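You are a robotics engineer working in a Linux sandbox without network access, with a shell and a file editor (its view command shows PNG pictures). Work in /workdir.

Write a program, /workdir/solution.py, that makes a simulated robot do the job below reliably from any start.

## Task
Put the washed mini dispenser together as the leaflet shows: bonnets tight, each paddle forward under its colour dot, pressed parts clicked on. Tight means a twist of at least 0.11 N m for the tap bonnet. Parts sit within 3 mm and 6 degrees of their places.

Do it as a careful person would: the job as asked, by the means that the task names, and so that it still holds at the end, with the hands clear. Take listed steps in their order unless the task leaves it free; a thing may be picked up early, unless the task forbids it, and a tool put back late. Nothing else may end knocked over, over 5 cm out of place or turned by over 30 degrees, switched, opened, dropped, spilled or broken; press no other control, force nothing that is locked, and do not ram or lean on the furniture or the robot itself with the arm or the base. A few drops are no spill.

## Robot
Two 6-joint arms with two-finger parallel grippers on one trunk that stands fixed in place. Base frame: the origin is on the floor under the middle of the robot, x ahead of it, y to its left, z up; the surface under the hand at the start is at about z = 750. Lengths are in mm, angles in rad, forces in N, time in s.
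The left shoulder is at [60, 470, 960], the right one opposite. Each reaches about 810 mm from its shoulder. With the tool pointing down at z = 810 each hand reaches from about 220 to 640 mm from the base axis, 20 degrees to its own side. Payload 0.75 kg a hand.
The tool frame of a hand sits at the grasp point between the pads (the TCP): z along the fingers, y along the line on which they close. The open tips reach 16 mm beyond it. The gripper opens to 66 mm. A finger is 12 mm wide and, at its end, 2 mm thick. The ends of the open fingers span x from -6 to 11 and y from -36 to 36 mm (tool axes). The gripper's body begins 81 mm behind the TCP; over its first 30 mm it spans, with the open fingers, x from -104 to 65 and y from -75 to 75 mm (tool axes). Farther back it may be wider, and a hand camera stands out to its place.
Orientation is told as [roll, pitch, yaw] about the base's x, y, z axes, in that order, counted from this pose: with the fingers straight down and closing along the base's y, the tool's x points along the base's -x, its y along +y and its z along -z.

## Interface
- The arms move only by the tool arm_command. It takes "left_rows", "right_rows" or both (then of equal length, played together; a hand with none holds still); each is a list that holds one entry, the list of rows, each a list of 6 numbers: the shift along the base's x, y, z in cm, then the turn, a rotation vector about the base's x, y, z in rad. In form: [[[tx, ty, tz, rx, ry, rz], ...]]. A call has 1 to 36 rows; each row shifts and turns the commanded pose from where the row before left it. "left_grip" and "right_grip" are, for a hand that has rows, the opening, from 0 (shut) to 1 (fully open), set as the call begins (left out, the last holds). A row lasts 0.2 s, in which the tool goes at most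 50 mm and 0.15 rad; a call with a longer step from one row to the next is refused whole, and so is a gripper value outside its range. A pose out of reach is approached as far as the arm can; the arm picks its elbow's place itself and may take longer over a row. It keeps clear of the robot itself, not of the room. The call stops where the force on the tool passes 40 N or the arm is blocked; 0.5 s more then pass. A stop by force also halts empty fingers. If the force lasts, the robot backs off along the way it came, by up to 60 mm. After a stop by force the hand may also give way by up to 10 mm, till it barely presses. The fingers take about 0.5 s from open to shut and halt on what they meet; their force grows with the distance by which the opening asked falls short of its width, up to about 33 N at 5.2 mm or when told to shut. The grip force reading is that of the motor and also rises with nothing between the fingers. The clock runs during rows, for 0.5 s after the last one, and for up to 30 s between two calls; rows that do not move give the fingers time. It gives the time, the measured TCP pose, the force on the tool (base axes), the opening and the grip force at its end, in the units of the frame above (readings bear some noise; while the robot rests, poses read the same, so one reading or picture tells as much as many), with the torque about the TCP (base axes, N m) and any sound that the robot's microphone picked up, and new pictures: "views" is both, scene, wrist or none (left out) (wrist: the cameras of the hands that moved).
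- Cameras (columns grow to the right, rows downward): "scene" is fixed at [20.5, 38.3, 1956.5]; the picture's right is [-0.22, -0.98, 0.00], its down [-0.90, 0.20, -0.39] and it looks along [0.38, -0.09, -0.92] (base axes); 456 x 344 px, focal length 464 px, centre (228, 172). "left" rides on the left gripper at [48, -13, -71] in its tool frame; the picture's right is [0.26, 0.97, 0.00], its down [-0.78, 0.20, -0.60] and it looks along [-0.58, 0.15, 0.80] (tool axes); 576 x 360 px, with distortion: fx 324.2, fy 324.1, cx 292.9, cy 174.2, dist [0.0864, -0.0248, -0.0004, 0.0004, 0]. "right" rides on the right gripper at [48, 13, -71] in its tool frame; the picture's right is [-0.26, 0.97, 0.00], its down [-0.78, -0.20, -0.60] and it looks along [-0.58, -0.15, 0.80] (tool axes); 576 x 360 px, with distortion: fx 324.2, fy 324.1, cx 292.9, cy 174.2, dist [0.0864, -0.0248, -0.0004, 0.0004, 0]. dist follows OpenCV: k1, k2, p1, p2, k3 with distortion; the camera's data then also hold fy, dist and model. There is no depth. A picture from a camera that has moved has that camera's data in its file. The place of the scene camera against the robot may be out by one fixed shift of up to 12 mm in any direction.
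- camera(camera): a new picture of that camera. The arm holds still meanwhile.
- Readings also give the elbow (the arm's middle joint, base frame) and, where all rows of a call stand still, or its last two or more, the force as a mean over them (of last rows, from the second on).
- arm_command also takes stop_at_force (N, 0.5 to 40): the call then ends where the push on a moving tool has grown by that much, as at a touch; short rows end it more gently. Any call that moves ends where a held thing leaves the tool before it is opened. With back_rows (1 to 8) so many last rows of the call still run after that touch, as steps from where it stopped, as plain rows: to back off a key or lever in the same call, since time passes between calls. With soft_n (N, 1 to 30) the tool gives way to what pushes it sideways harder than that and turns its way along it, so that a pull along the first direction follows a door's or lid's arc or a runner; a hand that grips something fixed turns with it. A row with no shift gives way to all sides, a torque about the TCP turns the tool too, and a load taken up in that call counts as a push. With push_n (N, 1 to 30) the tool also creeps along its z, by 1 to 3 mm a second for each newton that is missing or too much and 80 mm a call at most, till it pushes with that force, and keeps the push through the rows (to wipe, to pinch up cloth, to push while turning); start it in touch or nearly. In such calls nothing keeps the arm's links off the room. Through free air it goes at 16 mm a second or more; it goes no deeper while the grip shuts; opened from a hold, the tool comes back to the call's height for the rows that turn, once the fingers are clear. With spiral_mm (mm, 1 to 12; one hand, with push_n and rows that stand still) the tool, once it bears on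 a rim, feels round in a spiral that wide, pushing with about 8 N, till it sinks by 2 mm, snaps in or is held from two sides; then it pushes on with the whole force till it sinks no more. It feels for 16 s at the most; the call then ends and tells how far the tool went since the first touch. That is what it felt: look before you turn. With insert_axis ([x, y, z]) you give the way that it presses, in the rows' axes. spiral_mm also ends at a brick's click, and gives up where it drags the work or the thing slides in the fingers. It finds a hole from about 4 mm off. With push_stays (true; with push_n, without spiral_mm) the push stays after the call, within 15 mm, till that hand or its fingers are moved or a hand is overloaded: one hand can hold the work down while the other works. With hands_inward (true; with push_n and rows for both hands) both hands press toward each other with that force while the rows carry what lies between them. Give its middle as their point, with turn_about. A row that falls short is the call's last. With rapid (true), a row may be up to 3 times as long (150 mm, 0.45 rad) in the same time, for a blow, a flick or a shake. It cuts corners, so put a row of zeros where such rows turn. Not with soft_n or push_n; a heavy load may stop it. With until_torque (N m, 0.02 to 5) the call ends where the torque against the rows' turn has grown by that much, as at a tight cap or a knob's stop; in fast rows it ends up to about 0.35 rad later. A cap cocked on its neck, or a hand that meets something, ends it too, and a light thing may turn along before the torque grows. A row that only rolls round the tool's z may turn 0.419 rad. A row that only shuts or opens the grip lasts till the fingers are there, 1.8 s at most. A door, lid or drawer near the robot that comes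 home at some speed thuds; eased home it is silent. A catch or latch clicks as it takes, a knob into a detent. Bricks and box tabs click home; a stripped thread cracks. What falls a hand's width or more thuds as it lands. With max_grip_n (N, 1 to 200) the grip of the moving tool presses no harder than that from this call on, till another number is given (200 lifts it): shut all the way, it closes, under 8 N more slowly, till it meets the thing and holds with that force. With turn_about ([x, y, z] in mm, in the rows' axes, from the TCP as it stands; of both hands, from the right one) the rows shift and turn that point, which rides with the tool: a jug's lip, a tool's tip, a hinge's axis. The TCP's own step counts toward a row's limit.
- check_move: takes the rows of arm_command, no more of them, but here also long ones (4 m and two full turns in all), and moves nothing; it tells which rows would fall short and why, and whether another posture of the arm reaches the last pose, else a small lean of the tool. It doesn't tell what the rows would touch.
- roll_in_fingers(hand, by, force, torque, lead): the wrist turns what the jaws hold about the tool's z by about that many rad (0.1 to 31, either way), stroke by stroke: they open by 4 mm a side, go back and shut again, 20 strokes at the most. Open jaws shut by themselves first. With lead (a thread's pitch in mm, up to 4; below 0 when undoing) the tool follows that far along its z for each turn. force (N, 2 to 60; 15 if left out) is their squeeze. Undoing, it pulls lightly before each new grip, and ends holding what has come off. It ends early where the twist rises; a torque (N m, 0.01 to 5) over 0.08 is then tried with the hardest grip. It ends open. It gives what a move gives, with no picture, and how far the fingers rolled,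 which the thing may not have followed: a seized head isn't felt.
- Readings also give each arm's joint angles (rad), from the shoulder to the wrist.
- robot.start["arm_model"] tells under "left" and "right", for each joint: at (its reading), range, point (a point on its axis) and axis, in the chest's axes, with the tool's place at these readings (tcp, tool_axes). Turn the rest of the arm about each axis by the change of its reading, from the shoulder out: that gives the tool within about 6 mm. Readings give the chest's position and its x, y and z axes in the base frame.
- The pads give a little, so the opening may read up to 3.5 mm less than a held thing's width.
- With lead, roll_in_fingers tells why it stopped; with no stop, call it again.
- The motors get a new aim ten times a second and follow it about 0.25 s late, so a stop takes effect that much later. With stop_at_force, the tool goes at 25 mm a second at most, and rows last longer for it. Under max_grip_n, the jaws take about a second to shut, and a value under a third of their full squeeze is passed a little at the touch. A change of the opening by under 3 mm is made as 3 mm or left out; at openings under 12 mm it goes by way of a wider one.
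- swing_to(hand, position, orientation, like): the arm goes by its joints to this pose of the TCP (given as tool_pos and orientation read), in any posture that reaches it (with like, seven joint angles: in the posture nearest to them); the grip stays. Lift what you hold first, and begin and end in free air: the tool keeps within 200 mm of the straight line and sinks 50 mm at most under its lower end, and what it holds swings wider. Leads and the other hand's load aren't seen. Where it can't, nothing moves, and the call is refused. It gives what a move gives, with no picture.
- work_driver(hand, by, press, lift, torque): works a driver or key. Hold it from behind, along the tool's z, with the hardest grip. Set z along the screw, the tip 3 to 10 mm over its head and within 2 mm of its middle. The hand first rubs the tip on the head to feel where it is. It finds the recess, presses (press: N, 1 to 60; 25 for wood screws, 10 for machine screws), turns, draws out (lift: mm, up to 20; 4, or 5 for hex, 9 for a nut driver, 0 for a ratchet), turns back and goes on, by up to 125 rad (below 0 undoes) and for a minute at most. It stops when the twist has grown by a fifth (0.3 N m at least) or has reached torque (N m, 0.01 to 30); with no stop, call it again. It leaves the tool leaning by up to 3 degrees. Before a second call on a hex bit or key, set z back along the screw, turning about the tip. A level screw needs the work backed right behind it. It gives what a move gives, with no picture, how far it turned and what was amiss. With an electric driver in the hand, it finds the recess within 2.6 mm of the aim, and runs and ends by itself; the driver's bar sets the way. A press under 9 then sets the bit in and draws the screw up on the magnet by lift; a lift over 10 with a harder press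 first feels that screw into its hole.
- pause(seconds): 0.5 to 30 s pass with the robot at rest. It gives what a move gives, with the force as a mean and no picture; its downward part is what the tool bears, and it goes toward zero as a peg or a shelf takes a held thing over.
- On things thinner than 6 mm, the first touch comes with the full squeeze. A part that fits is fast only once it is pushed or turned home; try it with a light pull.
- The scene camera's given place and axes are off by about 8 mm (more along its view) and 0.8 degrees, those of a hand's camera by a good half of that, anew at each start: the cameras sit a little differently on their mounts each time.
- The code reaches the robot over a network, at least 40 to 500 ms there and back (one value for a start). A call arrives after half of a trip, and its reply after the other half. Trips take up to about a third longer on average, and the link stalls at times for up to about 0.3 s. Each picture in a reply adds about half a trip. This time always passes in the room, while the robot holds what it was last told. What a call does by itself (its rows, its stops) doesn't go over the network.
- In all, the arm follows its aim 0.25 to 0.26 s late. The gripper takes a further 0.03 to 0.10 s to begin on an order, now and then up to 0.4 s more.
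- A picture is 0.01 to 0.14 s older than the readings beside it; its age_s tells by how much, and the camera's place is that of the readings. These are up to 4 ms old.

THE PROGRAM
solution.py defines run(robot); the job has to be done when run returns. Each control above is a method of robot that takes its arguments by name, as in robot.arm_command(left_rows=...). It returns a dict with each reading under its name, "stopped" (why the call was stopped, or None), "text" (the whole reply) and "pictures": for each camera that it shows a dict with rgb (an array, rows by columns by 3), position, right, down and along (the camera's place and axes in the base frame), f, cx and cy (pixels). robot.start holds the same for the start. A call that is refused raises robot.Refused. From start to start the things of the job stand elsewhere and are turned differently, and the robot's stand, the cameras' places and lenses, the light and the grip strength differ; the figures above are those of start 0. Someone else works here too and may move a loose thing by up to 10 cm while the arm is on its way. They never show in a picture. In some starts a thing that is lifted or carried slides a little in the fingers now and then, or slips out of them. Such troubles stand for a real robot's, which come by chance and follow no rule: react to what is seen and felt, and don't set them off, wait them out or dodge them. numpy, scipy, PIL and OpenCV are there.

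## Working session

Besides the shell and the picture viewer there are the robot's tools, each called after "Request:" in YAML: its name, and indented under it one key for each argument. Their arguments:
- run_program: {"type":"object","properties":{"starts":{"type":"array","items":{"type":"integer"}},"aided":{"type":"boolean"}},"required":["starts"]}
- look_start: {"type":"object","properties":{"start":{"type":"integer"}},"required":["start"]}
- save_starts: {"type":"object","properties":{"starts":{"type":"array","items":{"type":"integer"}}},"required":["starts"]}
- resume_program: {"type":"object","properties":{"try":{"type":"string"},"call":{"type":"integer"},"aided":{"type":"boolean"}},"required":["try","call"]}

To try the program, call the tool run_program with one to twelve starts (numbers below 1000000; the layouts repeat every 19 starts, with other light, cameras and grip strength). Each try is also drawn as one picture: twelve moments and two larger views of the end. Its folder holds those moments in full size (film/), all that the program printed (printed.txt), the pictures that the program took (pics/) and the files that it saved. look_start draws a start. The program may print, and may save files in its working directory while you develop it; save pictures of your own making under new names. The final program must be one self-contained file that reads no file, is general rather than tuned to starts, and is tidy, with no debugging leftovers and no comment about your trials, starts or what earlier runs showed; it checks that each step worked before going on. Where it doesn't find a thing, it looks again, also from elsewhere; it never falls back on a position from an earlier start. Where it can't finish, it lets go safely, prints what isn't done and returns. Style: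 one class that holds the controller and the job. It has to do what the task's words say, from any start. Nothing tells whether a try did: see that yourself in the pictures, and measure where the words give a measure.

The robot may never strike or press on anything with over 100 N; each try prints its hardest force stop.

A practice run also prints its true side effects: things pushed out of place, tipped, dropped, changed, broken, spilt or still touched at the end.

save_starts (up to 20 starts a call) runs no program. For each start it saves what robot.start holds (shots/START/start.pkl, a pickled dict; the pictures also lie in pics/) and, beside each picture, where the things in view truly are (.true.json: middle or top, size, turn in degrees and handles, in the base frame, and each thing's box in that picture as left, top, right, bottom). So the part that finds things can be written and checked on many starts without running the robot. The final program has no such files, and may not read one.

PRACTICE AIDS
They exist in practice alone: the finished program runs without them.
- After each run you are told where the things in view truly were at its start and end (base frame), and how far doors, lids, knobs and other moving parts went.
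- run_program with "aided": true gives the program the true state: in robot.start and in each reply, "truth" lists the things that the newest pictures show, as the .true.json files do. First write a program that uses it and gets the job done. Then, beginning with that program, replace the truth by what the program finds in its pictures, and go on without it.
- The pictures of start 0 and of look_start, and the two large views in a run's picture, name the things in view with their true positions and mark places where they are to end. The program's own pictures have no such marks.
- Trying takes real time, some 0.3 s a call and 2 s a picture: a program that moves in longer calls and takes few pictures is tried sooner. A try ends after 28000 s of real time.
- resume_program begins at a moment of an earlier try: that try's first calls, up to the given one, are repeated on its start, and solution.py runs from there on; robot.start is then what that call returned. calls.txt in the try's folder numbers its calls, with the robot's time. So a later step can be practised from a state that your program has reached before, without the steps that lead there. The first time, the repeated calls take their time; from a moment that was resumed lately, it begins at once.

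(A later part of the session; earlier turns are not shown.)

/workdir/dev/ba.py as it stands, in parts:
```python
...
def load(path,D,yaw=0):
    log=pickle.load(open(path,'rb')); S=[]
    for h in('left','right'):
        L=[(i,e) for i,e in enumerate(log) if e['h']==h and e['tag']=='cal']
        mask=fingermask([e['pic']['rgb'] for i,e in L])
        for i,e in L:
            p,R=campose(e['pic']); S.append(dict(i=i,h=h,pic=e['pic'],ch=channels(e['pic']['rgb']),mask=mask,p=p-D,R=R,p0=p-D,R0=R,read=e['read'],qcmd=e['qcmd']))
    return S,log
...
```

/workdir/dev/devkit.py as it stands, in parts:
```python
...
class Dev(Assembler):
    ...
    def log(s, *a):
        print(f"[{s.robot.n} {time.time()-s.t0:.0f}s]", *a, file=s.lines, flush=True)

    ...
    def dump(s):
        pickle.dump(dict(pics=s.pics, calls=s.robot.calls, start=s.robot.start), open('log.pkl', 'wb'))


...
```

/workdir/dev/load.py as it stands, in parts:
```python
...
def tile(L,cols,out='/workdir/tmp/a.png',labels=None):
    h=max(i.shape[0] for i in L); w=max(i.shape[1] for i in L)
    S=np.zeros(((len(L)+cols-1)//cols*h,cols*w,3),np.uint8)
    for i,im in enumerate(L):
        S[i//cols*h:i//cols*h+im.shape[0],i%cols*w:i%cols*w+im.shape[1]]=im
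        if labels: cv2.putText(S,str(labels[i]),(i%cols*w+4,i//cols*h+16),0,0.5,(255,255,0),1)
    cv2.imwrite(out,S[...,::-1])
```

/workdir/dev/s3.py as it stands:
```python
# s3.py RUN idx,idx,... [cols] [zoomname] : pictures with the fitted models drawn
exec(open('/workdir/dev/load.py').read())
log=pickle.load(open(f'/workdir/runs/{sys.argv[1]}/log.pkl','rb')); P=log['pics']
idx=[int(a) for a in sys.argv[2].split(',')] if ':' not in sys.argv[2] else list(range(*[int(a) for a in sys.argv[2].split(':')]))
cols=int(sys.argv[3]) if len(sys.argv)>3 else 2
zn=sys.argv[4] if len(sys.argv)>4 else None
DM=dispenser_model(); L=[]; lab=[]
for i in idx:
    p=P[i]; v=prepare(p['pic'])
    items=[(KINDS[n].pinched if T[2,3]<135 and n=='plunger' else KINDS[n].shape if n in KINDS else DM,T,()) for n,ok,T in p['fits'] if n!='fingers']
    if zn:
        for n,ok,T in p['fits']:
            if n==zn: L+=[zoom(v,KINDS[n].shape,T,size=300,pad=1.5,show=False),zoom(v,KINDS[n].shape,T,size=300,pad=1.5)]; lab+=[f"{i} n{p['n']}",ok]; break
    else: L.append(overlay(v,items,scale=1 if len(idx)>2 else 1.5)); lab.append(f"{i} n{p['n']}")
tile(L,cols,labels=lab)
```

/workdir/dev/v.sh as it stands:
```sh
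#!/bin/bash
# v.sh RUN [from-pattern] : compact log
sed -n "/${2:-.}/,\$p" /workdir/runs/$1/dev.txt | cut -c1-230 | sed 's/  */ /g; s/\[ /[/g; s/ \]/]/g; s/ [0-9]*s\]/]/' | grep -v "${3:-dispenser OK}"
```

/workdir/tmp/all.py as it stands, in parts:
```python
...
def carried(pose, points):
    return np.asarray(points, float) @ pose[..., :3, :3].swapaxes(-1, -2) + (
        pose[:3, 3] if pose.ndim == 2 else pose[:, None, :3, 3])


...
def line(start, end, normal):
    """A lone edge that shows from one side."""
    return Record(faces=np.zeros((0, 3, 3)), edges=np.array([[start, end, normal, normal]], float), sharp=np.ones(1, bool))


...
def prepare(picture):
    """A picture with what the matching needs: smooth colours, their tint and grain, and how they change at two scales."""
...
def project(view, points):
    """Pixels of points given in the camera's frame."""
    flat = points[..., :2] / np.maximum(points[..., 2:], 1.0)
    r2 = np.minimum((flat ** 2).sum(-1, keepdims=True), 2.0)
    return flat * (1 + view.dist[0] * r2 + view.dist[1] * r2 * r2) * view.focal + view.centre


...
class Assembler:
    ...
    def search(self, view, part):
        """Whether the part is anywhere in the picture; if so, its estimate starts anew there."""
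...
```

View /workdir/tmp/a.png

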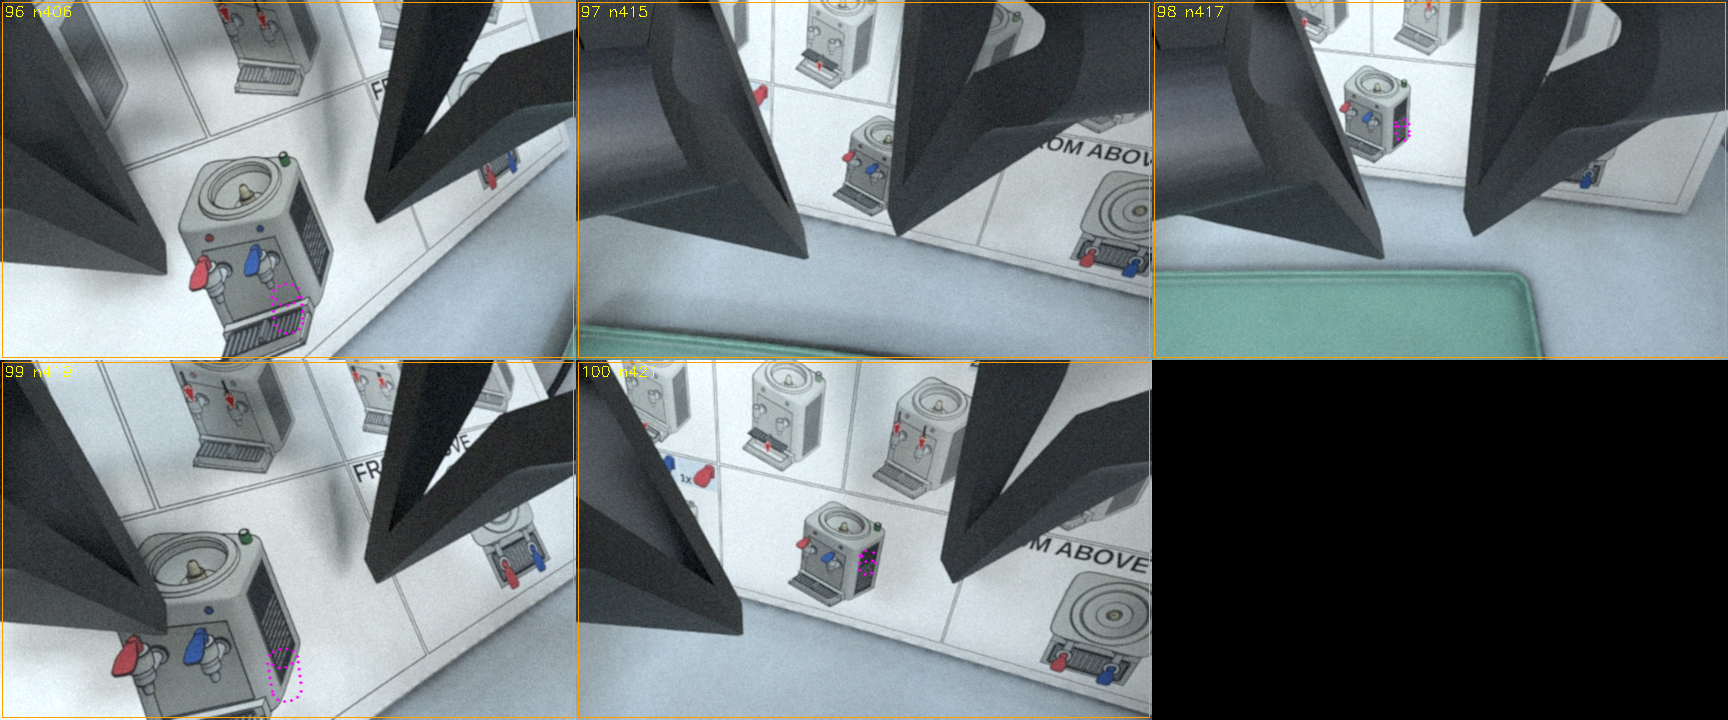

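```bash
cd /workdir; python3 - <<'E'
import pickle,glob,numpy as np,re,os
np.set_printoptions(precision=0,suppress=True,linewidth=200)
R={}
for f in sorted(glob.glob('runs/*/log.pkl')):
    s=int(re.search(r'start(\d+)',f).group(1))%19
    if s in R and 'leaflet' in R[s] and len(R[s])>14: continue
    try: log=pickle.load(open(f,'rb'))
    except Exception as e: continue
    try: calls=log['calls'][:34]
    except Exception: continue
    if calls and calls[0].get('n',1)!=1: continue
    for c in calls:
        for t in c['reply'].get('truth') or []:
            L=R.setdefault(s,{}).setdefault(t['name'],[])
            if all(np.linalg.norm(np.subtract(u['centre'],t['centre']))>12 for u in L): L.append(t)
for s in sorted(R):
    T=R[s]
    if 'mini dispenser' not in T: continue
    D=np.array(T['mini dispenser'][0]['centre'][:2]); out=f"{s} D {D} {T['mini dispenser'][0]['yaw']+90} "
    for n in ('leaflet','parts tray'):
        for t in T.get(n,[]): out+=f"| {n} {np.array(t['centre'][:2])-D} {t['yaw']+90} "
    P=np.array([np.array(t['centre'][:2])-D for n in T for t in T[n] if t['centre'][2]<790 and t['centre'][0]<750 and n!='parts tray' and n in ['bottle collar', 'tap plunger', 'tap spring', 'drip pan', 'drip grille', 'tank baffle', 'bottle spike', 'air filter', 'tap bonnet', 'red paddle', 'blue paddle']])
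    for side in (P[P[:,1]<0],P[P[:,1]>0]):
        if len(side): out+=f" parts {len(side)} {side.min(0)} {side.max(0)}"
    print(out)
print({n:R[3][n][0] for n in R[3]})
E
```

```text
0 D [501. -90.] 0.0 | leaflet [ 234. -349.] 2.0 | parts tray [-46. 295.] 0.0 | parts tray [ -46. -295.] 0.0  parts 10 [-158. -407.] [  62. -183.] parts 4 [-106.  250.] [ 33. 462.]
3 D [466.  -3.] -4.0 | leaflet [ 215. -342.] 3.0 | parts tray [ -61. -282.] 0.0 | parts tray [-61. 308.] 0.0  parts 10 [-173. -394.] [  47. -170.] parts 4 [-121.  263.] [ 44. 468.]
5 D [ 468. -156.] 6.0 | leaflet [ 202. -341.] 0.0 | parts tray [-63. 311.] 0.0 | parts tray [ -63. -279.] 0.0  parts 10 [-175. -391.] [  45. -167.] parts 4 [-123.  256.] [ 22. 401.]
6 D [600. -40.] 0.0 | leaflet [ 292. -355.] 6.0 | parts tray [ -38. -293.] 3.0 | parts tray [-45. 295.] 0.0  parts 10 [-156. -409.] [  70. -184.] parts 4 [-105.  240.] [ 40. 385.]
7 D [459. -53.] 3.0 | leaflet [ 246. -370.] 1.0 | parts tray [ -47. -284.] -3.0 | parts tray [-20. 310.] 4.0  parts 10 [-158. -392.] [  61. -167.] parts 4 [-86. 260.] [ 68. 396.]
8 D [551.  10.] 0.0 | leaflet [ 271. -307.] 4.0 | parts tray [ -46. -295.] 0.0 | parts tray [-46. 295.] 0.0  parts 10 [-158. -407.] [  62. -183.] parts 4 [-106.  250.] [ 71. 484.]
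9 D [464. -97.] -1.0 | leaflet [ 229. -345.] 0.0 | parts tray [ -47. -275.] 2.0 | parts tray [-61. 303.] 1.0  parts 10 [-163. -390.] [  61. -165.] parts 4 [-122.  256.] [ 71. 406.]
10 D [459.   1.] 4.0 | leaflet [ 240. -344.] -1.0 | parts tray [-54. 304.] 0.0 | parts tray [ -54. -285.] 1.0  parts 10 [-168. -399.] [  54. -174.] parts 4 [-114.  249.] [ 31. 394.]
11 D [451. -90.] 0.0 | leaflet [ 299. -323.] 4.0 | parts tray [ -36. -286.] -2.0 | parts tray [-48. 299.] 0.0  parts 10 [-148. -395.] [  72. -171.] parts 4 [-109.  253.] [ 75. 388.]
12 D [557.  -5.] 3.0 | leaflet [ 218. -340.] -1.0 | parts tray [ -52. -280.] 0.0 | parts tray [-52. 310.] 0.0  parts 10 [-164. -392.] [  56. -168.] parts 4 [-112.  265.] [110. 400.]
{'mini dispenser': {'name': 'mini dispenser', 'centre': [466.0, -3.0, 870.0], 'size': [200.0, 251.0, 239.0], 'yaw': -94.0, 'tilt': 0, 'foot_top_z': [750.0, 989.0]}, 'bottle collar': {'name': 'bottle collar', 'centre': [350.0, 260.0, 778.0], 'size': [156.0, 156.0, 48.0], 'yaw': -90.0, 'tilt': 0, 'foot_top_z': [754.0, 802.0]}, 'tap plunger': {'name': 'tap plunger', 'centre': [293.0, -173.0, 780.0], 'size': [18.0, 18.0, 52.0], 'yaw': -90.0, 'tilt': 0, 'foot_top_z': [754.0, 806.0]}, 'tap spring': {'name': 'tap spring', 'centre': [293.0, -223.0, 763.0], 'size': [14.0, 14.0, 18.0], 'yaw': -90.0, 'tilt': 0, 'foot_top_z': [754.0, 772.0]}, 'drip pan': {'name': 'drip pan', 'centre': [513.0, -285.0, 766.0], 'size': [150.0, 58.0, 24.0], 'yaw': -90.0, 'tilt': 0, 'foot_top_z': [754.0, 778.0]}, 'drip grille': {'name': 'drip grille', 'centre': [427.0, -285.0, 769.0], 'size': [141.0, 49.0, 14.0], 'yaw': -90.0, 'tilt': 0, 'foot_top_z': [762.0, 776.0]}, 'tank baffle': {'name': 'tank baffle', 'centre': [510.0, 465.0, 770.0], 'size': [96.0, 96.0, 35.0], 'yaw': 167.0, 'tilt': 3,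 'foot_top_z': [749.0, 790.0]}, 'bottle spike': {'name': 'bottle spike', 'centre': [345.0, 395.0, 773.0], 'size': [27.0, 27.0, 39.0], 'yaw': -90.0, 'tilt': 0, 'foot_top_z': [754.0, 793.0]}, 'air filter': {'name': 'air filter', 'centre': [401.0, 386.0, 764.0], 'size': [20.0, 20.0, 20.0], 'yaw': -128.0, 'tilt': 0, 'foot_top_z': [754.0, 774.0]}, 'tap bonnet': {'name': 'tap bonnet', 'centre': [293.0, -279.0, 767.0], 'size': [33.0, 33.0, 26.0], 'yaw': -90.0, 'tilt': 0, 'foot_top_z': [754.0, 780.0]}, 'red paddle': {'name': 'red paddle', 'centre': [325.0, -337.0, 764.0], 'size': [28.0, 57.0, 20.0], 'yaw': -90.0, 'tilt': 0, 'foot_top_z': [754.0, 774.0]}, 'blue paddle': {'name': 'blue paddle', 'centre': [325.0, -397.0, 764.0], 'size': [28.0, 57.0, 20.0], 'yaw': -90.0, 'tilt': 0, 'foot_top_z': [754.0, 774.0]}, 'parts tray': {'name': 'parts tray', 'centre': [405.0, -285.0, 756.0], 'size': [290.0, 300.0, 12.0], 'yaw': -90.0, 'tilt': 0, 'foot_top_z': [750.0, 762.0]}, 'leaflet': {'name': 'leaflet', 'centre': [681.0, -345.0, 883.0], 'size': [420.0, 193.0, 265.0], 'yaw': -87.0, 'tilt': 0, 'foot_top_z': [750.0, 1015.0]}, 'blue cold water paddle': {'name': 'blue cold water paddle', 'centre': [750.0, 348.0, 950.0], 'handles': [[733.0, 348.0, 948.0]], 'moves': 'turns', 'axis': [-0.04, -1.0, 0.0], 'pivot': [780.0, 347.0, 958.0], 'now': -0.0, 'shut_open': [0.0, 20.0]}, 'red hot water paddle': {'name': 'red hot water paddle', 'centre': [754.0, 451.0, 950.0], 'handles': [[737.0, 451.0, 948.0]], 'moves': 'turns', 'axis': [-0.04, -1.0, 0.0], 'pivot': [784.0, 449.0, 958.0], 'now': -0.0, 'shut_open': [0.0, 20.0]}, 'dispenser plug': {'name': 'dispenser plug', 'centre': [670.0, -625.0, 930.0], 'size': [36.0, 40.0, 43.0], 'yaw': 180.0, 'tilt': 90, 'foot_top_z': [910.0, 950.0]}, 'drip tray grille': {'name':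 'drip tray grille', 'centre': [782.0, 402.0, 778.0], 'size': [217.0, 64.0, 4.0], 'yaw': -92.0, 'tilt': 0, 'foot_top_z': [776.0, 779.0]}, 'drip tray': {'name': 'drip tray', 'centre': [782.0, 402.0, 768.0], 'size': [227.0, 74.0, 23.0], 'yaw': -92.0, 'tilt': 0, 'foot_top_z': [757.0, 780.0]}}
```

```bash
cd /workdir; python3 - <<'E'
import re,glob,collections
S=collections.defaultdict(lambda: collections.defaultdict(list))
for f in sorted(glob.glob('runs/03[0-2]*/dev.txt')):
    L=open(f).read().split('\n'); name=None; stage=None
    for l in L:
        m=re.search(r'plan \w+ (.*) lean',l)
        if m: name=m.group(1); stage='near'
        if 'width' in l: stage='held'
        if 'spin merit' in l: stage='bring'
        if ' lower ' in l or ' set F' in l: stage='left'
        if 'CHECKPOINT' in l: stage=None
        m=re.search(r'pic \d+ \w+ (.*) (OK|NO) share ([\d.]+) n (\d+)',l)
        if m and m.group(1)==name and stage: S[name][stage].append(int(100*float(m.group(3))))
for n in S:
    for st in ('near','held','bring','left'): print(n,st,*sorted(S[n][st]))
E
```

```text
spring near 36 68 75 77 82 82 83 84 85 88 88 90 98
spring held 62 70 73 75 76 80 80 80 81 82 84 84 85 85 85 88 89 89 89 90 91
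spring bring 69 70 70 74 75 75 75 77 78 78 78 78 78 78 78 78 78 79 79 79 79 79 80 80 80 80 80 80 80 81 81 83 83 83 84 84 84 84 84 85 85 85 85 86 87 87 87 87 87 87 88 90 91 93
spring left 54 62 74 77 78 83 86 87 89 90 91 92 95 95
bonnet near 9 46 79 91 93 94 95 95 96 97 97 97 99
bonnet held 72 72 72 88 89 91 93 93 97 98 98
bonnet bring 28 38 69 72 73 80 81 81 82 86 87 87 87 87 88 90 92 93 93 93 94 94 95 97
bonnet left 15 17 18 40 46 64 65 66 66 67 68 68 68 68 69 69 69 69 70 70 70 70 70 71 71 71 71 72 72 72 72 73 73 73 73 73 73 74 74 74 75 75 75 75 76 76 76 76 77 77 77 77 77 77 77 77 77 77 78 78 78 78 78 79 79 79 80 80 80 80 80 80 80 80 80 80 80 80 81 81 81 81 81 81 81 81 81 81 81 81 81 81 82 82 82 82 82 82 82 82 82 82 82 83 83 83 83 83 83 83 84 84 84 84 84 84 84 85 85 85 85 85 85 85 85 85 85 86 86 86 86 86 87 88 89 90 91 91 92 92 97
red paddle near 81 82 92 96 97
red paddle held 4 5 12 83 84 90 91 94 98 98 99
red paddle bring 12 15 15 15 16 18 19 19 19 19 20 22 98 100
red paddle left 91 92
blue paddle near 72
blue paddle held 91 94 96
blue paddle bring 70 85 90 92
blue paddle left 95
baffle near 74 76 76 77 77 78 78 79 79 80 81 83 83 84 86 87
baffle held 67 72 72 72 73 74 76 76 76 77 77 77 77 77 77 77 78 78 78 78 78 78 79 79 79 79 80 80 80 80 80 81 81 82 82 83 86 87
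baffle bring 63 68 71 71 71 72 74 74 74 74 75 75 75 75 76 76 76 76 76 76 77 77 77 77 78 78 80 80 80 81 81 81 81 83 83 84 85 86
baffle left 80 82 85 86 86 86 87 87 88 88 88 89 89 90 90 90 90 91 92 92 92 93 95 95
collar near 9 79 80 81 82 82 83 83 83 84 84 86 87 88 89 90 91 92 92 92 93 93 94
collar held 30 36 36 37 37 38 39 39 40 41 43 44 45 46 46 49 49 50 55 56 56 56 56 60 60 62 62 64 65 67 68 69 70 75 76 77 77 78 78 78 79 79 81 84 86 87 88 89 93
collar bring 36 50 52 52 53 53 54 65 66 66 66 67 67 67 67 67 67 68 68 69 70 70 71 71 72 73 75 75 76 77 77 77 78 78 80 80 81 81 81 82 83 86
collar left 76 77 77 78 79 79 80 80 80 82 82 84 85 86 86 87 88 89 91 93 94
spike near 80 83 84 85 85 86 88 88 88 89 90 90 91 93
spike held 78 79 80 81 83 84 84 85 86 86 86 87 88 88 89 90 91 92
spike bring 79 79 79 83 85 86 86 87 87 89 90 91 92 93 93 95
spike left 80 81 81 87 87 87 87 87 88 89 89 89 91 93
filter near 91 92 92 92 92 93 94 94 96 97 98 99 100
filter held 86 91 96 97 97 97 98 98 99 99 99 100 100
filter bring 73 83 83 83 86 87 92 97 97 98 99 100 100
filter left 83 95 96 96 96 97 97 98 98 98 98 100
pan near 41 83 85 91 92 99 99 99 100
pan held 86 87 90 91 91 93 93 95
pan bring 87 90 90 93 93 93 95 97 97 99
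pan left 55 57 73 83 86 89 92 92 95 96 97 98
grille near 61 62 67 69 70 78 79 80 82 83 84 87 88 91 94
grille held 72 73 74 76 76 77 78 78 78 79 82 82 83 85 86 87 87 89 89 91 92 92 92 93 93 94 96 97
grille bring 64 65 77 77 78 78 79 79 79 80 80 81 81 82 82 85 86 87 87 88 88 89 89 89 89 89 90 90 91 91 91 92 92 93
grille left 64 66 71 78 78 78 79 80 81 83 83 84 87 90 92
plunger near 88 96 96 96 97 100 100
plunger held 87 91 94 95 98 100
plunger bring 87 89 90 92 93 96 96 96 97 98 98 98 99 100
plunger left 80 86 86 88 98 100
```

```bash
cd /workdir; dev/v.sh 032_start106 "STEP 5" "route\|^.[0-9]*. spot\|plan\|lower" | cut -c1-200 | sed -n 8,45p;  python3 dev/s3.py 032_start106 59,60,61,62,63,64 3; grep -h "let go" -A1 runs/032*/dev.txt | grep -A0 "misfit baffle" | cut -c1-150
```

```text
[245] set F [-3.1 -7.6 9.1] w 6.8 q3 1.40 lag [8. 32. 2. -0. -7. -0.] part [2.42 -0.9 0.61 0.75 0.38 -0.61] Tz -0.08 <[293.0, -32.0, 757.0] yaw 90.0 tilt 0 z [750.0, 764.0]> 
[249] pic 59 right grille OK share 0.79 n 340 surprise 3.9 step [4.69 -2.42 4.93 0.45 -3.64 -0.5]
[252] pic 60 right grille OK share 0.62 n 307 surprise 3.3 step [-0.64 1.9 1.55 -0.01 0.04 -0.06]
[256] at grasp [-0.71 0.43 -2.89 -0.58 0.44 -0.23]
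[257] width 6.8 29.5
[259] pic 61 right grille OK share 0.72 n 226 surprise 3.7 step [0.74 2.49 1.56 0.97 2.13 -2.21]
[259] pic 61 right grille OK share 0.78 n 226 surprise 2.8 step [0.59 2.19 0.18 2.81 1.39 -2.68]
[259] pic 61 right grille OK share 0.78 n 216 surprise 2.6 step [0.74 3.88 1.81 3.29 0.86 -2.93]
[259] spin merit 1.839962557704681
[261] pic 62 right dispenser NO None
[261] pic 62 right dispenser NO None
[261] pic 62 right dispenser NO None
[261] pic 62 right pan NO share 0.49 n 167 surprise 2.4 step [0.06 -0.51 -0.78 0.13 0.77 -0.19]
[261] pic 62 right grille OK share 0.80 n 227 surprise 0.6 step [0.02 -0.05 0.12 -0.06 -0.05 0.07]
[261] pic 62 right grille OK share 0.79 n 225 surprise 0.6 step [0.07 -0.09 0.33 -0.11 0.04 0.11]
[261] pic 62 right grille OK share 0.81 n 237 surprise 1.8 step [-1.35 0.18 1.8 -2. -4.2 -0.93]
[261] seen F [2.3 7.9 -3.6] w 6.8 q3 1.77 lag [-0. -17. 3. -8. -4. 1.] part [-0.4 -2.61 29.96 -1.4 -0.06 -1.14] Tz -0.17 <[358.0, -94.0, 815.0] yaw 87.0 tilt 3 z [805.0, 825.0]> 
[264] pic 63 right dispenser NO None
[264] pic 63 right dispenser NO None
[264] pic 63 right dispenser NO None
[264] pic 63 right pan OK share 0.83 n 158 surprise 5.5 step [-1.28 -0.99 -0.58 0.09 1.54 -0.68]
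[264] pic 63 right grille OK share 0.82 n 227 surprise 0.6 step [0.03 0.02 0.01 0.01 0.03 0.11]
[264] seen F [-2. -1.1 2.] w 6.8 q3 1.77 lag [1. 20. -1. -3. 1. -2.] part [1.11 0.9 11.95 -0.57 -0.13 -1.87] Tz 0.08 <[359.0, -91.0, 797.0] yaw 88.0 tilt 3 z [787.0, 806.0]> 
[270] settled F [1.8 3.6 0.3] w 6.8 q3 1.78 lag [0. 7. 0. -6. -0. 0.] part [-0.8 -0.39 8.4 -0.14 1.17 0.17] Tz -0.09 <[357.0, -93.0, 792.0] yaw 90.0 tilt 3 z [782.0, 803.0]> 
[280] pic 64 right dispenser NO None
[280] pic 64 right dispenser NO None
[280] pic 64 right dispenser NO None
[280] pic 64 right grille OK share 0.66 n 246 surprise 1.3 step [0.25 -3.27 0.96 1. -0.01 0.49]
[280] let go [-0.07 -0.52 -2.89 1.3 -0.29 -1.52] <[359.0, -92.0, 779.0] yaw 90.0 tilt 8 z [762.0, 796.0]>
[280] misfit grille [-0.07 -0.52 -2.89 1.3 -0.29 -1.52] <[359.0, -92.0, 779.0] yaw 90.0 tilt 8 z [762.0, 796.0]> <[449.0, -93.0, 870.0] yaw -88.0 tilt 0 z [750.0, 989.0]>
[282] pic 65 right grille OK share 0.69 n 227 surprise 1.7 step [-0.61 -0.34 0.17 0.02 0.06 -0.03]
[285] at grasp [-0.56 0.56 -0.85 -0.23 0.35 0.56]
[286] width 7.8 30.0
[288] pic 66 right grille OK share 0.89 n 234 surprise 2.4 step [0.15 -0.89 -0.82 -0.75 1.43 1.98]
[288] spin merit 0.38335327889739634
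[290] pic 67 right dispenser NO None
[290] pic 67 right dispenser NO None
[290] pic 67 right dispenser NO None
[74 237s] misfit baffle [ 0.2   0.52 -0.49  0.39  0.06 -0.01] <[508.0, -151.0, 919.0] yaw -145.0 tilt 0 z [902.0, 937.0]> <[468.0, -156.0, 870.0] yaw 
--
[78 265s] misfit baffle [ 0.71  0.45 -0.62  1.34  0.49  0.12] <[572.0, -77.0, 919.0] yaw -53.0 tilt 0 z [902.0, 937.0]> <[532.0, -75.0, 870.0] yaw -92
--
[67 218s] misfit baffle [ 1.74  0.63 -1.08  1.2   0.47  0.16] <[500.0, -51.0, 919.0] yaw -131.0 tilt 0 z [902.0, 937.0]> <[459.0, -53.0, 870.0] yaw -8
--
[109 368s] misfit baffle [ 0.53  0.25 -0.14  1.69  0.57  0.04] <[529.0, -15.0, 919.0] yaw 100.0 tilt 0 z [902.0, 937.0]> <[489.0, -17.0, 870.0] yaw -8
--
[68 218s] misfit baffle [ 0.54  0.51 -0.19  1.51  0.67  0.04] <[505.0, -98.0, 919.0] yaw -78.0 tilt 0 z [902.0, 937.0]> <[464.0, -97.0, 870.0] yaw -91
--
[75 236s] misfit baffle [ 1.2   0.62 -0.66  1.16  0.66  0.08] <[499.0, 3.0, 919.0] yaw -90.0 tilt 0 z [902.0, 937.0]> <[459.0, 1.0, 870.0] yaw -86.0 t
--
[64 222s] misfit baffle [ 0.82  0.33 -0.37  1.47  0.65 -0.07] <[491.0, -90.0, 919.0] yaw -19.0 tilt 0 z [902.0, 937.0]> <[451.0, -90.0, 870.0] yaw -90
--
[77 290s] misfit baffle [ 0.68  0.37  0.23  1.44  0.39 -0.12] <[531.0, -42.0, 919.0] yaw 72.0 tilt 0 z [902.0, 937.0]> <[491.0, -43.0, 870.0] yaw -89.
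```

View /workdir/tmp/a.png

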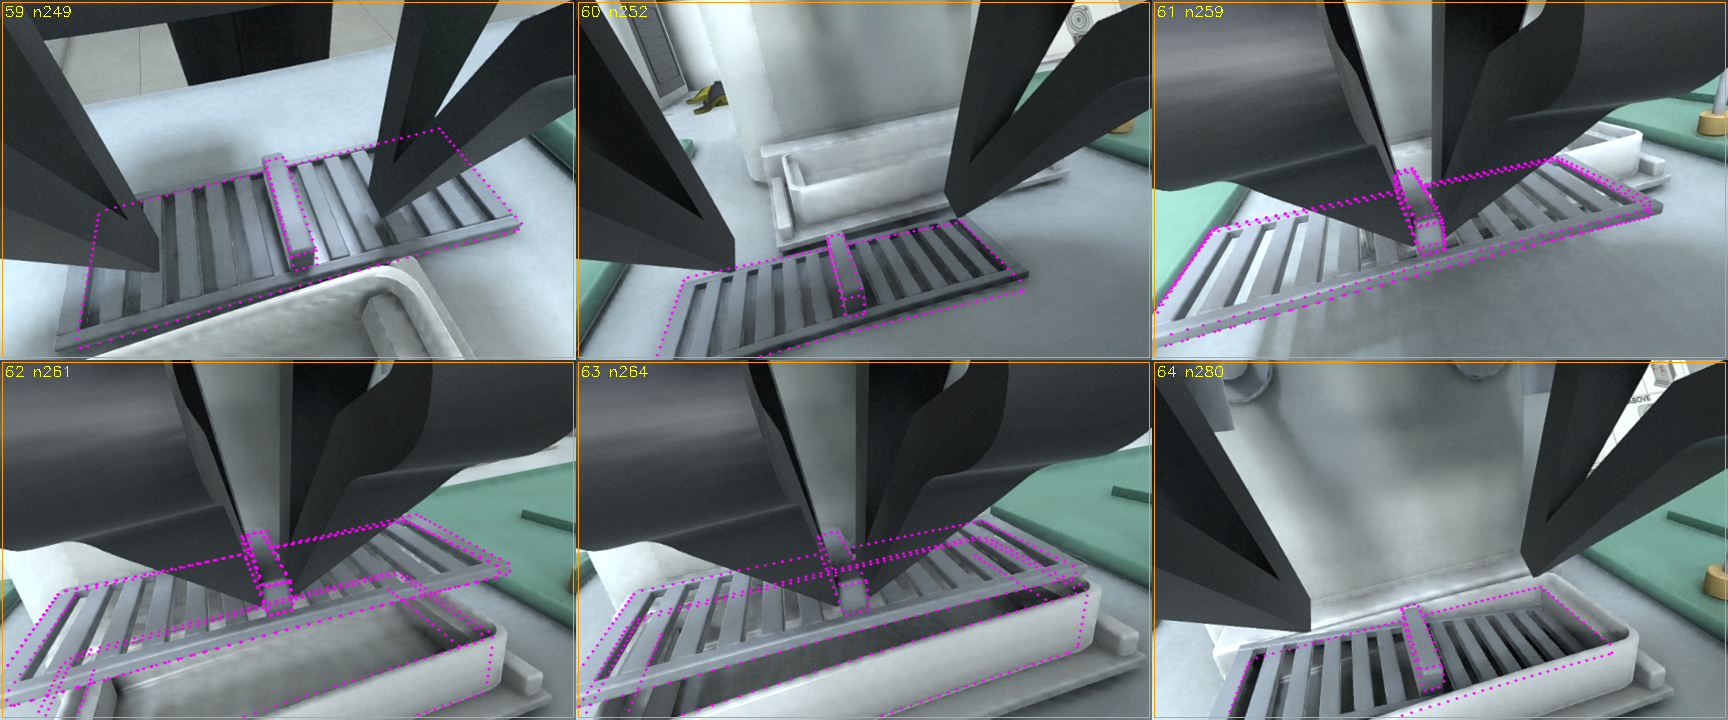

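```bash
cd /workdir; cat dev/load.py | head -60; ls dev/m*.py; sed -n 1,60p dev/m10.py
```

```text
import sys,glob,pickle,time,os
os.environ.setdefault('OMP_NUM_THREADS','1')
sys.path.insert(0,'/workdir/dev')
SRC=''.join(open(f).read() for f in sorted(glob.glob('/workdir/src/[a-y]_*.py')))
open('/workdir/tmp/all.py','w').write(SRC)
exec(compile(SRC,'/workdir/tmp/all.py','exec'))
np.set_printoptions(linewidth=200,suppress=True,precision=2)
DG=np.array([1,1,1,57.3,57.3,57.3])
def overlay(view,items,box=None,scale=2,rot=True,gain=True,dots=True):
    """items: (shape, pose in camera, blockers)"""
    im=view.rgb.copy()
    if box is None: box=(0,0,576,360)
    x0,y0,x1,y1=[int(v) for v in box]; x0=max(x0,0);y0=max(y0,0)
    im=im[y0:y1,x0:x1]
    if gain: im=255*np.clip(im/np.percentile(im,99.7),0,1)**0.85
    fr=view.free[y0:y1,x0:x1]; im[(fr==0)&(cv2.dilate(fr,np.ones((3,3)))>0)]=(255,160,0)
    im=cv2.resize(im.astype(np.uint8),None,fx=scale,fy=scale,interpolation=cv2.INTER_CUBIC)
    for sh,T,bl in items:
        P,_=outline(view,sh,T,bl,count=900,spacing=max(7/scale,1.2))
        for u in project(view,P): cv2.circle(im,np.int32(((u-[x0,y0]+.5)*scale-.5)*16),13,(255,0,255),-1,cv2.LINE_AA,4)
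    return np.ascontiguousarray(im[::-1,::-1]) if rot else im
def zoom(view,sh,T,bl=(),size=380,pad=1.25,show=True):
    u=project(view,carried(T,sh.points)); c=(u.min(0)+u.max(0))/2; h=max((u.max(0)-u.min(0)).max()/2*pad,14)
    return overlay(view,[(sh,T,bl)] if show else [],(*(c-h),*(c+h)),size/(2*h))
def tile(L,cols,out='/workdir/tmp/a.png',labels=None):
    h=max(i.shape[0] for i in L); w=max(i.shape[1] for i in L)
    S=np.zeros(((len(L)+cols-1)//cols*h,cols*w,3),np.uint8)
    for i,im in enumerate(L):
        S[i//cols*h:i//cols*h+im.shape[0],i%cols*w:i%cols*w+im.shape[1]]=im
        if labels: cv2.putText(S,str(labels[i]),(i%cols*w+4,i//cols*h+16),0,0.5,(255,255,0),1)
    cv2.imwrite(out,S[...,::-1])
dev/m1.py
dev/m10.py
dev/m2.py
dev/m3.py
dev/m4.py
dev/m5.py
dev/m9.py
exec(open('/workdir/dev/load.py').read())
data=pickle.load(open('/workdir/tmp/pad.pkl','rb'))
def shape(p,marks=(3,)):
    r,zc,rt,zt,b0,sl,th=p[:7]; half=p[7:].reshape(-1,2)
    rim=np.r_[half,half[::-1]*[1,-1]]; n=len(rim)
    top=np.c_[rim,b0+sl*rim[:,0]]; low=top-th*UP
    blade=loft(np.array([np.tile(low.mean(0),(n,1)),low,top,np.tile(top.mean(0),(n,1))]),marks=())
    solids=[lathe([(0,0.2),(r,0.2),(r,zc),(rt,zt),(0,zt)],marks=marks),blade]
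    return Record(**{key: np.concatenate([vars(s)[key] for s in solids]) for key in vars(solids[0])})
p=np.r_[8.9,17.7,6.7,19.9,20.5,0.308,2.5,np.ravel([(-8.5, 6.75), (-25.1, 13.4), (-42.3, 13.2), (-46.2, 10.5), (-48, 6.3)])]
sp=np.r_[1,1,1,.3,1,.03,.7,[1]*10]; p0=p.copy()
V=[]
for run,i,n,pic,cam,W,z,d,w,tool in data:
    v=prepare(pic)
    for side in (1,-1):
        c=carried(tool,finger(w,side,0.8).faces).reshape(-1,3); cv2.fillConvexPoly(v.free,cv2.convexHull(project(v,c[c[:,2]>3]).astype(np.int32)),0)
    V.append(Record(v=v,cam=cam,W=frame((*W[:2,3],z))@spun(heading(W[:2,0])),x=np.zeros(6),name=(run,i,n)))
sx=np.array([3,3,.6,.003,.003,.05])
for it,reach in enumerate((3,2.5,2,2,1.5,1.5,1.5,1.2)):
    sh=shape(p); shs=[shape(p+0.01*sp*e) for e in np.eye(len(p))]
    N=len(p)+6*len(V); H=np.diag(np.r_[1/sp**2,np.tile(1/sx**2,len(V))]); g=-H@np.r_[p-p0,np.concatenate([a.x for a in V])]; res=[]
    for k,a in enumerate(V):
        T=inv(a.cam)@nudged(a.W,a.x)
        P,D=outline(a.v,sh,T,count=400,spacing=1.5)
        u,nr=across(a.v,P,D); gaps,con=edges_across(a.v,u,nr,reach)
        j=(np.log(con+1e-30)-(gaps/(0.7*reach))**2).argmax(1); t=gaps[j*0+np.arange(len(j)),j]; c=con[np.arange(len(j)),j]
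        L=carried(inv(T),P); A,B=sh.edges[:,0],sh.edges[:,1]
        s=np.clip(((L[:,None]-A)*(B-A)).sum(2)/((B-A)**2).sum(1),0,1); e=norm(L[:,None]-A-s[...,None]*(B-A),axis=2).argmin(1); s=s[np.arange(len(e)),e][:,None]
        J=np.zeros((len(P),N))
        for m,s2 in enumerate(shs): J[:,m]=((project(a.v,carried(T,s2.edges[e,0]*(1-s)+s2.edges[e,1]*s))-u)*nr).sum(1)/(0.01*sp[m])
        for m in range(6): J[:,len(p)+6*k+m]=((project(a.v,carried(inv(a.cam)@nudged(a.W,a.x+1e-4*np.eye(6)[m]),L))-u)*nr).sum(1)/1e-4
        w=c**2/(c**2+.04**2)/(1+(t/(0.3*reach))**2)/0.6**2*0.3
        H+=J.T*w@J; g+=J.T@(w*t); res.append(np.mean((abs(t)<0.7)&(c>.02)))
    dx=np.linalg.solve(H,g); p+=dx[:len(p)]
    for k,a in enumerate(V): a.x+=dx[len(p)+6*k:][:6]
    print(np.mean(res).round(3),p, '%.3f'%p[5])
print(np.sqrt(np.diag(inv(H)))[:len(p)])
for a,r in zip(V,res): print(a.name,a.x*DG,round(r,2),nudged(a.W,a.x)[:3,3])
sh=shape(p); sh.points=sh.faces.reshape(-1,3)
tile([zoom(a.v,sh,inv(a.cam)@nudged(a.W,a.x),size=400,pad=1.1,show=s) for a in (V[3],V[12],V[11],V[17],V[4],V[9]) for s in (0,1)],4)
```

```bash
cd /workdir; cat > dev/m11.py <<'E'
exec(open('/workdir/dev/load.py').read())
data=[]
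for run in sorted(glob.glob('/workdir/runs/032_*'))+sorted(glob.glob('/workdir/runs/02[6-9]_*')):
    try: log=pickle.load(open(run+'/log.pkl','rb'))
    except Exception: continue
    for i,p in enumerate(log['pics']):
        F=[f for f in p['fits'] if f[0]=='grille' and f[1]]
        if F and norm(F[-1][2][:3,3])<230:
            T=F[-1][2]; W=p['cam']@T
            tr=[t for t in p['truth'] or [] if t['name']=='drip grille']
            data.append((run[-8:],i,p['pic'],p['cam'],T,p['width'],inv(p['cam'])@p['tool'],tr[0] if tr else None))
pickle.dump(data,open('/workdir/tmp/gr.pkl','wb'))
for k,d in enumerate(data): print(k,d[0],d[1],round(norm(d[4][:3,3])),d[5],(d[3]@d[4])[:3,3].round(),d[7] and (d[7]['centre'],d[7]['tilt']))
E
python3 dev/m11.py | head -100
```

```text
0 start100 58 159 66.0 [ 428. -446.  762.] ([427.0, -435.0, 769.0], 0)
1 start100 59 118 6.8 [ 425. -446.  796.] ([425.0, -434.0, 804.0], 1)
2 start100 60 150 66.0 [ 299. -124.  749.] ([294.0, -115.0, 757.0], 0)
3 start100 61 158 66.0 [ 299. -124.  749.] ([294.0, -115.0, 757.0], 0)
4 start100 62 120 6.8 [ 299. -127.  786.] ([293.0, -119.0, 793.0], 3)
5 start100 63 120 6.8 [ 382. -177.  805.] ([377.0, -167.0, 813.0], 2)
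6 start100 64 119 6.8 [ 383. -177.  787.] ([379.0, -167.0, 795.0], 1)
7 start100 65 148 66.0 [ 385. -176.  778.] ([379.0, -167.0, 783.0], 0)
8 start101 70 147 66.0 [ 580. -336.  761.] ([585.0, -332.0, 769.0], 0)
9 start101 71 106 6.8 [ 579. -337.  795.] ([583.0, -333.0, 802.0], 0)
10 start101 72 143 66.0 [401. -14. 748.] ([405.0, -11.0, 757.0], 0)
11 start101 73 145 66.0 [401. -13. 748.] ([405.0, -11.0, 757.0], 0)
12 start101 74 109 6.8 [403. -17. 782.] ([403.0, -14.0, 789.0], 1)
13 start101 75 107 6.8 [479. -48. 813.] ([482.0, -45.0, 820.0], 1)
14 start101 76 107 6.8 [479. -50. 788.] ([482.0, -47.0, 796.0], 1)
15 start101 77 130 65.5 [477. -51. 779.] ([481.0, -48.0, 783.0], 0)
16 start101 78 143 65.5 [477. -51. 779.] ([481.0, -48.0, 783.0], 0)
17 start101 79 111 6.8 [478. -50. 809.] ([481.0, -47.0, 817.0], 1)
18 start101 80 111 6.8 [479. -51. 806.] ([481.0, -48.0, 814.0], 1)
19 start101 81 111 6.8 [478. -52. 785.] ([481.0, -49.0, 792.0], 0)
20 start101 82 135 66.0 [477. -50. 781.] ([482.0, -47.0, 786.0], 2)
21 start101 83 144 66.0 [478. -50. 781.] ([482.0, -47.0, 786.0], 2)
22 start101 84 111 6.8 [481. -50. 813.] ([483.0, -47.0, 819.0], 3)
23 start101 85 110 6.8 [477. -52. 806.] ([480.0, -49.0, 813.0], 1)
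24 start101 86 113 6.8 [478. -52. 779.] ([481.0, -48.0, 791.0], 5)
25 start101 87 110 6.8 [477. -53. 804.] ([480.0, -50.0, 811.0], 0)
26 start101 88 110 6.8 [479. -52. 786.] ([482.0, -48.0, 794.0], 0)
27 start101 89 137 65.5 [478. -51. 775.] ([480.0, -48.0, 783.0], 0)
28 start102 7 228 66.0 [ 436. -333.  761.] ([434.0, -338.0, 769.0], 0)
29 start103 74 157 65.9 [ 519. -284.  761.] ([527.0, -285.0, 769.0], 0)
30 start103 75 116 6.7 [ 518. -284.  794.] ([527.0, -285.0, 803.0], 1)
31 start103 76 132 65.6 [343. -16. 741.] ([354.0, -20.0, 757.0], 0)
32 start105 8 228 65.9 [ 429. -283.  762.] ([427.0, -283.0, 769.0], 0)
33 start106 57 153 66.0 [ 437. -376.  761.] ([437.0, -377.0, 769.0], 0)
34 start106 58 112 6.8 [ 436. -378.  797.] ([436.0, -379.0, 805.0], 1)
35 start106 59 121 65.7 [295. -34. 746.] ([293.0, -38.0, 757.0], 0)
36 start106 60 153 65.7 [296. -34. 746.] ([293.0, -38.0, 757.0], 0)
37 start106 61 116 6.8 [298. -38. 785.] ([293.0, -41.0, 793.0], 2)
38 start106 62 116 6.8 [363. -93. 805.] ([358.0, -94.0, 815.0], 3)
39 start106 63 115 6.8 [363. -89. 788.] ([359.0, -91.0, 797.0], 3)
40 start106 64 145 66.0 [362. -90. 773.] ([359.0, -92.0, 779.0], 8)
41 start106 65 151 66.0 [362. -90. 773.] ([359.0, -92.0, 779.0], 8)
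42 start106 66 113 6.8 [361. -90. 808.] ([359.0, -93.0, 815.0], 4)
43 start106 67 113 6.8 [362. -90. 807.] ([359.0, -92.0, 813.0], 2)
44 start106 68 113 6.8 [362. -90. 787.] ([359.0, -92.0, 794.0], 1)
45 start106 69 142 66.0 [295. -30. 749.] ([293.0, -33.0, 757.0], 0)
46 start106 70 151 66.0 [295. -30. 750.] ([293.0, -33.0, 757.0], 0)
47 start106 71 117 6.8 [300. -30. 787.] ([293.0, -33.0, 795.0], 6)
48 start106 72 118 6.8 [365. -92. 804.] ([357.0, -93.0, 813.0], 2)
49 start106 73 115 6.8 [363. -91. 785.] ([357.0, -93.0, 793.0], 1)
50 start106 74 149 66.0 [364. -90. 771.] ([358.0, -91.0, 779.0], 8)
51 start106 75 150 66.0 [364. -90. 772.] ([358.0, -91.0, 779.0], 8)
52 start106 76 114 7.1 [365. -92. 806.] ([358.0, -94.0, 814.0], 3)
53 start106 77 118 6.8 [364. -92. 804.] ([355.0, -92.0, 814.0], 2)
54 start106 78 119 6.8 [364. -89. 781.] ([354.0, -91.0, 794.0], 1)
55 start106 79 145 66.0 [361. -88. 781.] ([353.0, -90.0, 789.0], 0)
56 start106 80 152 66.0 [362. -88. 781.] ([353.0, -90.0, 789.0], 0)
57 start106 81 119 6.8 [366. -87. 813.] ([354.0, -89.0, 825.0], 3)
58 start106 82 119 6.8 [361. -89. 806.] ([348.0, -91.0, 818.0], 2)
59 start106 83 119 6.8 [361. -89. 787.] ([348.0, -91.0, 800.0], 0)
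60 start106 84 152 65.7 [362. -90. 773.] ([349.0, -92.0, 789.0], 0)
61 start106 85 151 65.7 [362. -90. 773.] ([349.0, -92.0, 789.0], 0)
62 start106 86 114 6.8 [362. -89. 811.] ([350.0, -90.0, 824.0], 2)
63 start106 87 116 6.8 [361. -89. 805.] ([347.0, -91.0, 819.0], 2)
64 start106 88 116 6.8 [361. -90. 787.] ([347.0, -93.0, 802.0], 1)
65 start106 89 149 65.7 [364. -88. 773.] ([347.0, -91.0, 789.0], 0)
66 start107 63 159 65.9 [ 534. -287.  761.] ([526.0, -287.0, 769.0], 0)
67 start107 64 119 6.6 [ 534. -287.  796.] ([527.0, -287.0, 805.0], 2)
68 start107 65 119 6.6 [449. -18. 806.] ([442.0, -18.0, 813.0], 2)
69 start107 66 119 6.6 [448. -18. 785.] ([442.0, -18.0, 792.0], 1)
70 start107 67 151 65.9 [450. -17. 778.] ([443.0, -17.0, 783.0], 0)
71 8_start3 9 151 65.9 [ 431. -283.  762.] ([427.0, -285.0, 769.0], 0)
72 8_start3 10 124 7.0 [ 439. -286.  791.] ([426.0, -288.0, 806.0], 7)
73 8_start3 11 159 65.9 [294. -22. 739.] ([284.0, -24.0, 757.0], 0)
74 9_start3 0 152 65.9 [ 431. -283.  762.] ([427.0, -285.0, 769.0], 0)
75 9_start3 1 113 6.8 [ 426. -283.  793.] ([424.0, -285.0, 800.0], 16)
76 9_start3 2 147 65.9 [295. -19. 750.] ([293.0, -22.0, 757.0], 0)
77 9_start3 3 154 65.9 [295. -19. 750.] ([293.0, -22.0, 757.0], 0)
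78 9_start3 4 112 6.8 [295. -21. 786.] ([293.0, -23.0, 793.0], 1)
79 9_start3 5 112 6.8 [378.   7. 806.] ([376.0, 4.0, 813.0], 2)
80 9_start3 6 112 6.8 [379.   7. 788.] ([376.0, 5.0, 795.0], 1)
81 9_start3 7 146 65.9 [380.   6. 776.] ([377.0, 4.0, 783.0], 0)
```

```bash
cd /workdir; cat > dev/m12.py <<'E'
exec(open('/workdir/dev/load.py').read())
data=pickle.load(open('/workdir/tmp/gr.pkl','rb')); L=[]
for k in (29,30,34,66,71,8):
    d=data[k]; v=prepare(d[2]); T=d[4]
    Y,X=np.meshgrid(np.arange(78,-78,-1/6),np.arange(32,-32,-1/6))
    u=project(v,carried(T,np.stack([X,Y,X*0+3.8],-1).reshape(-1,3))).reshape(*X.shape,2).astype(np.float32)
    im=cv2.remap(v.rgb,u,None,cv2.INTER_CUBIC); im=(255*np.clip(im/np.percentile(im,99.5),0,1)).astype(np.uint8)
    for y in range(-70,71,10): cv2.line(im,((78-y)*6,0),((78-y)*6,12),(255,0,0)); cv2.putText(im,str(y),((78-y)*6-10,26),0,0.4,(255,0,0))
    for x in range(-30,31,5): cv2.line(im,(0,(32-x)*6),(12,(32-x)*6),(255,0,0)); cv2.putText(im,str(x),(14,(32-x)*6+4),0,0.4,(255,0,0))
    L.append(im)
tile(L,2)
E
python3 dev/m12.py
```

```text
(no output)
```

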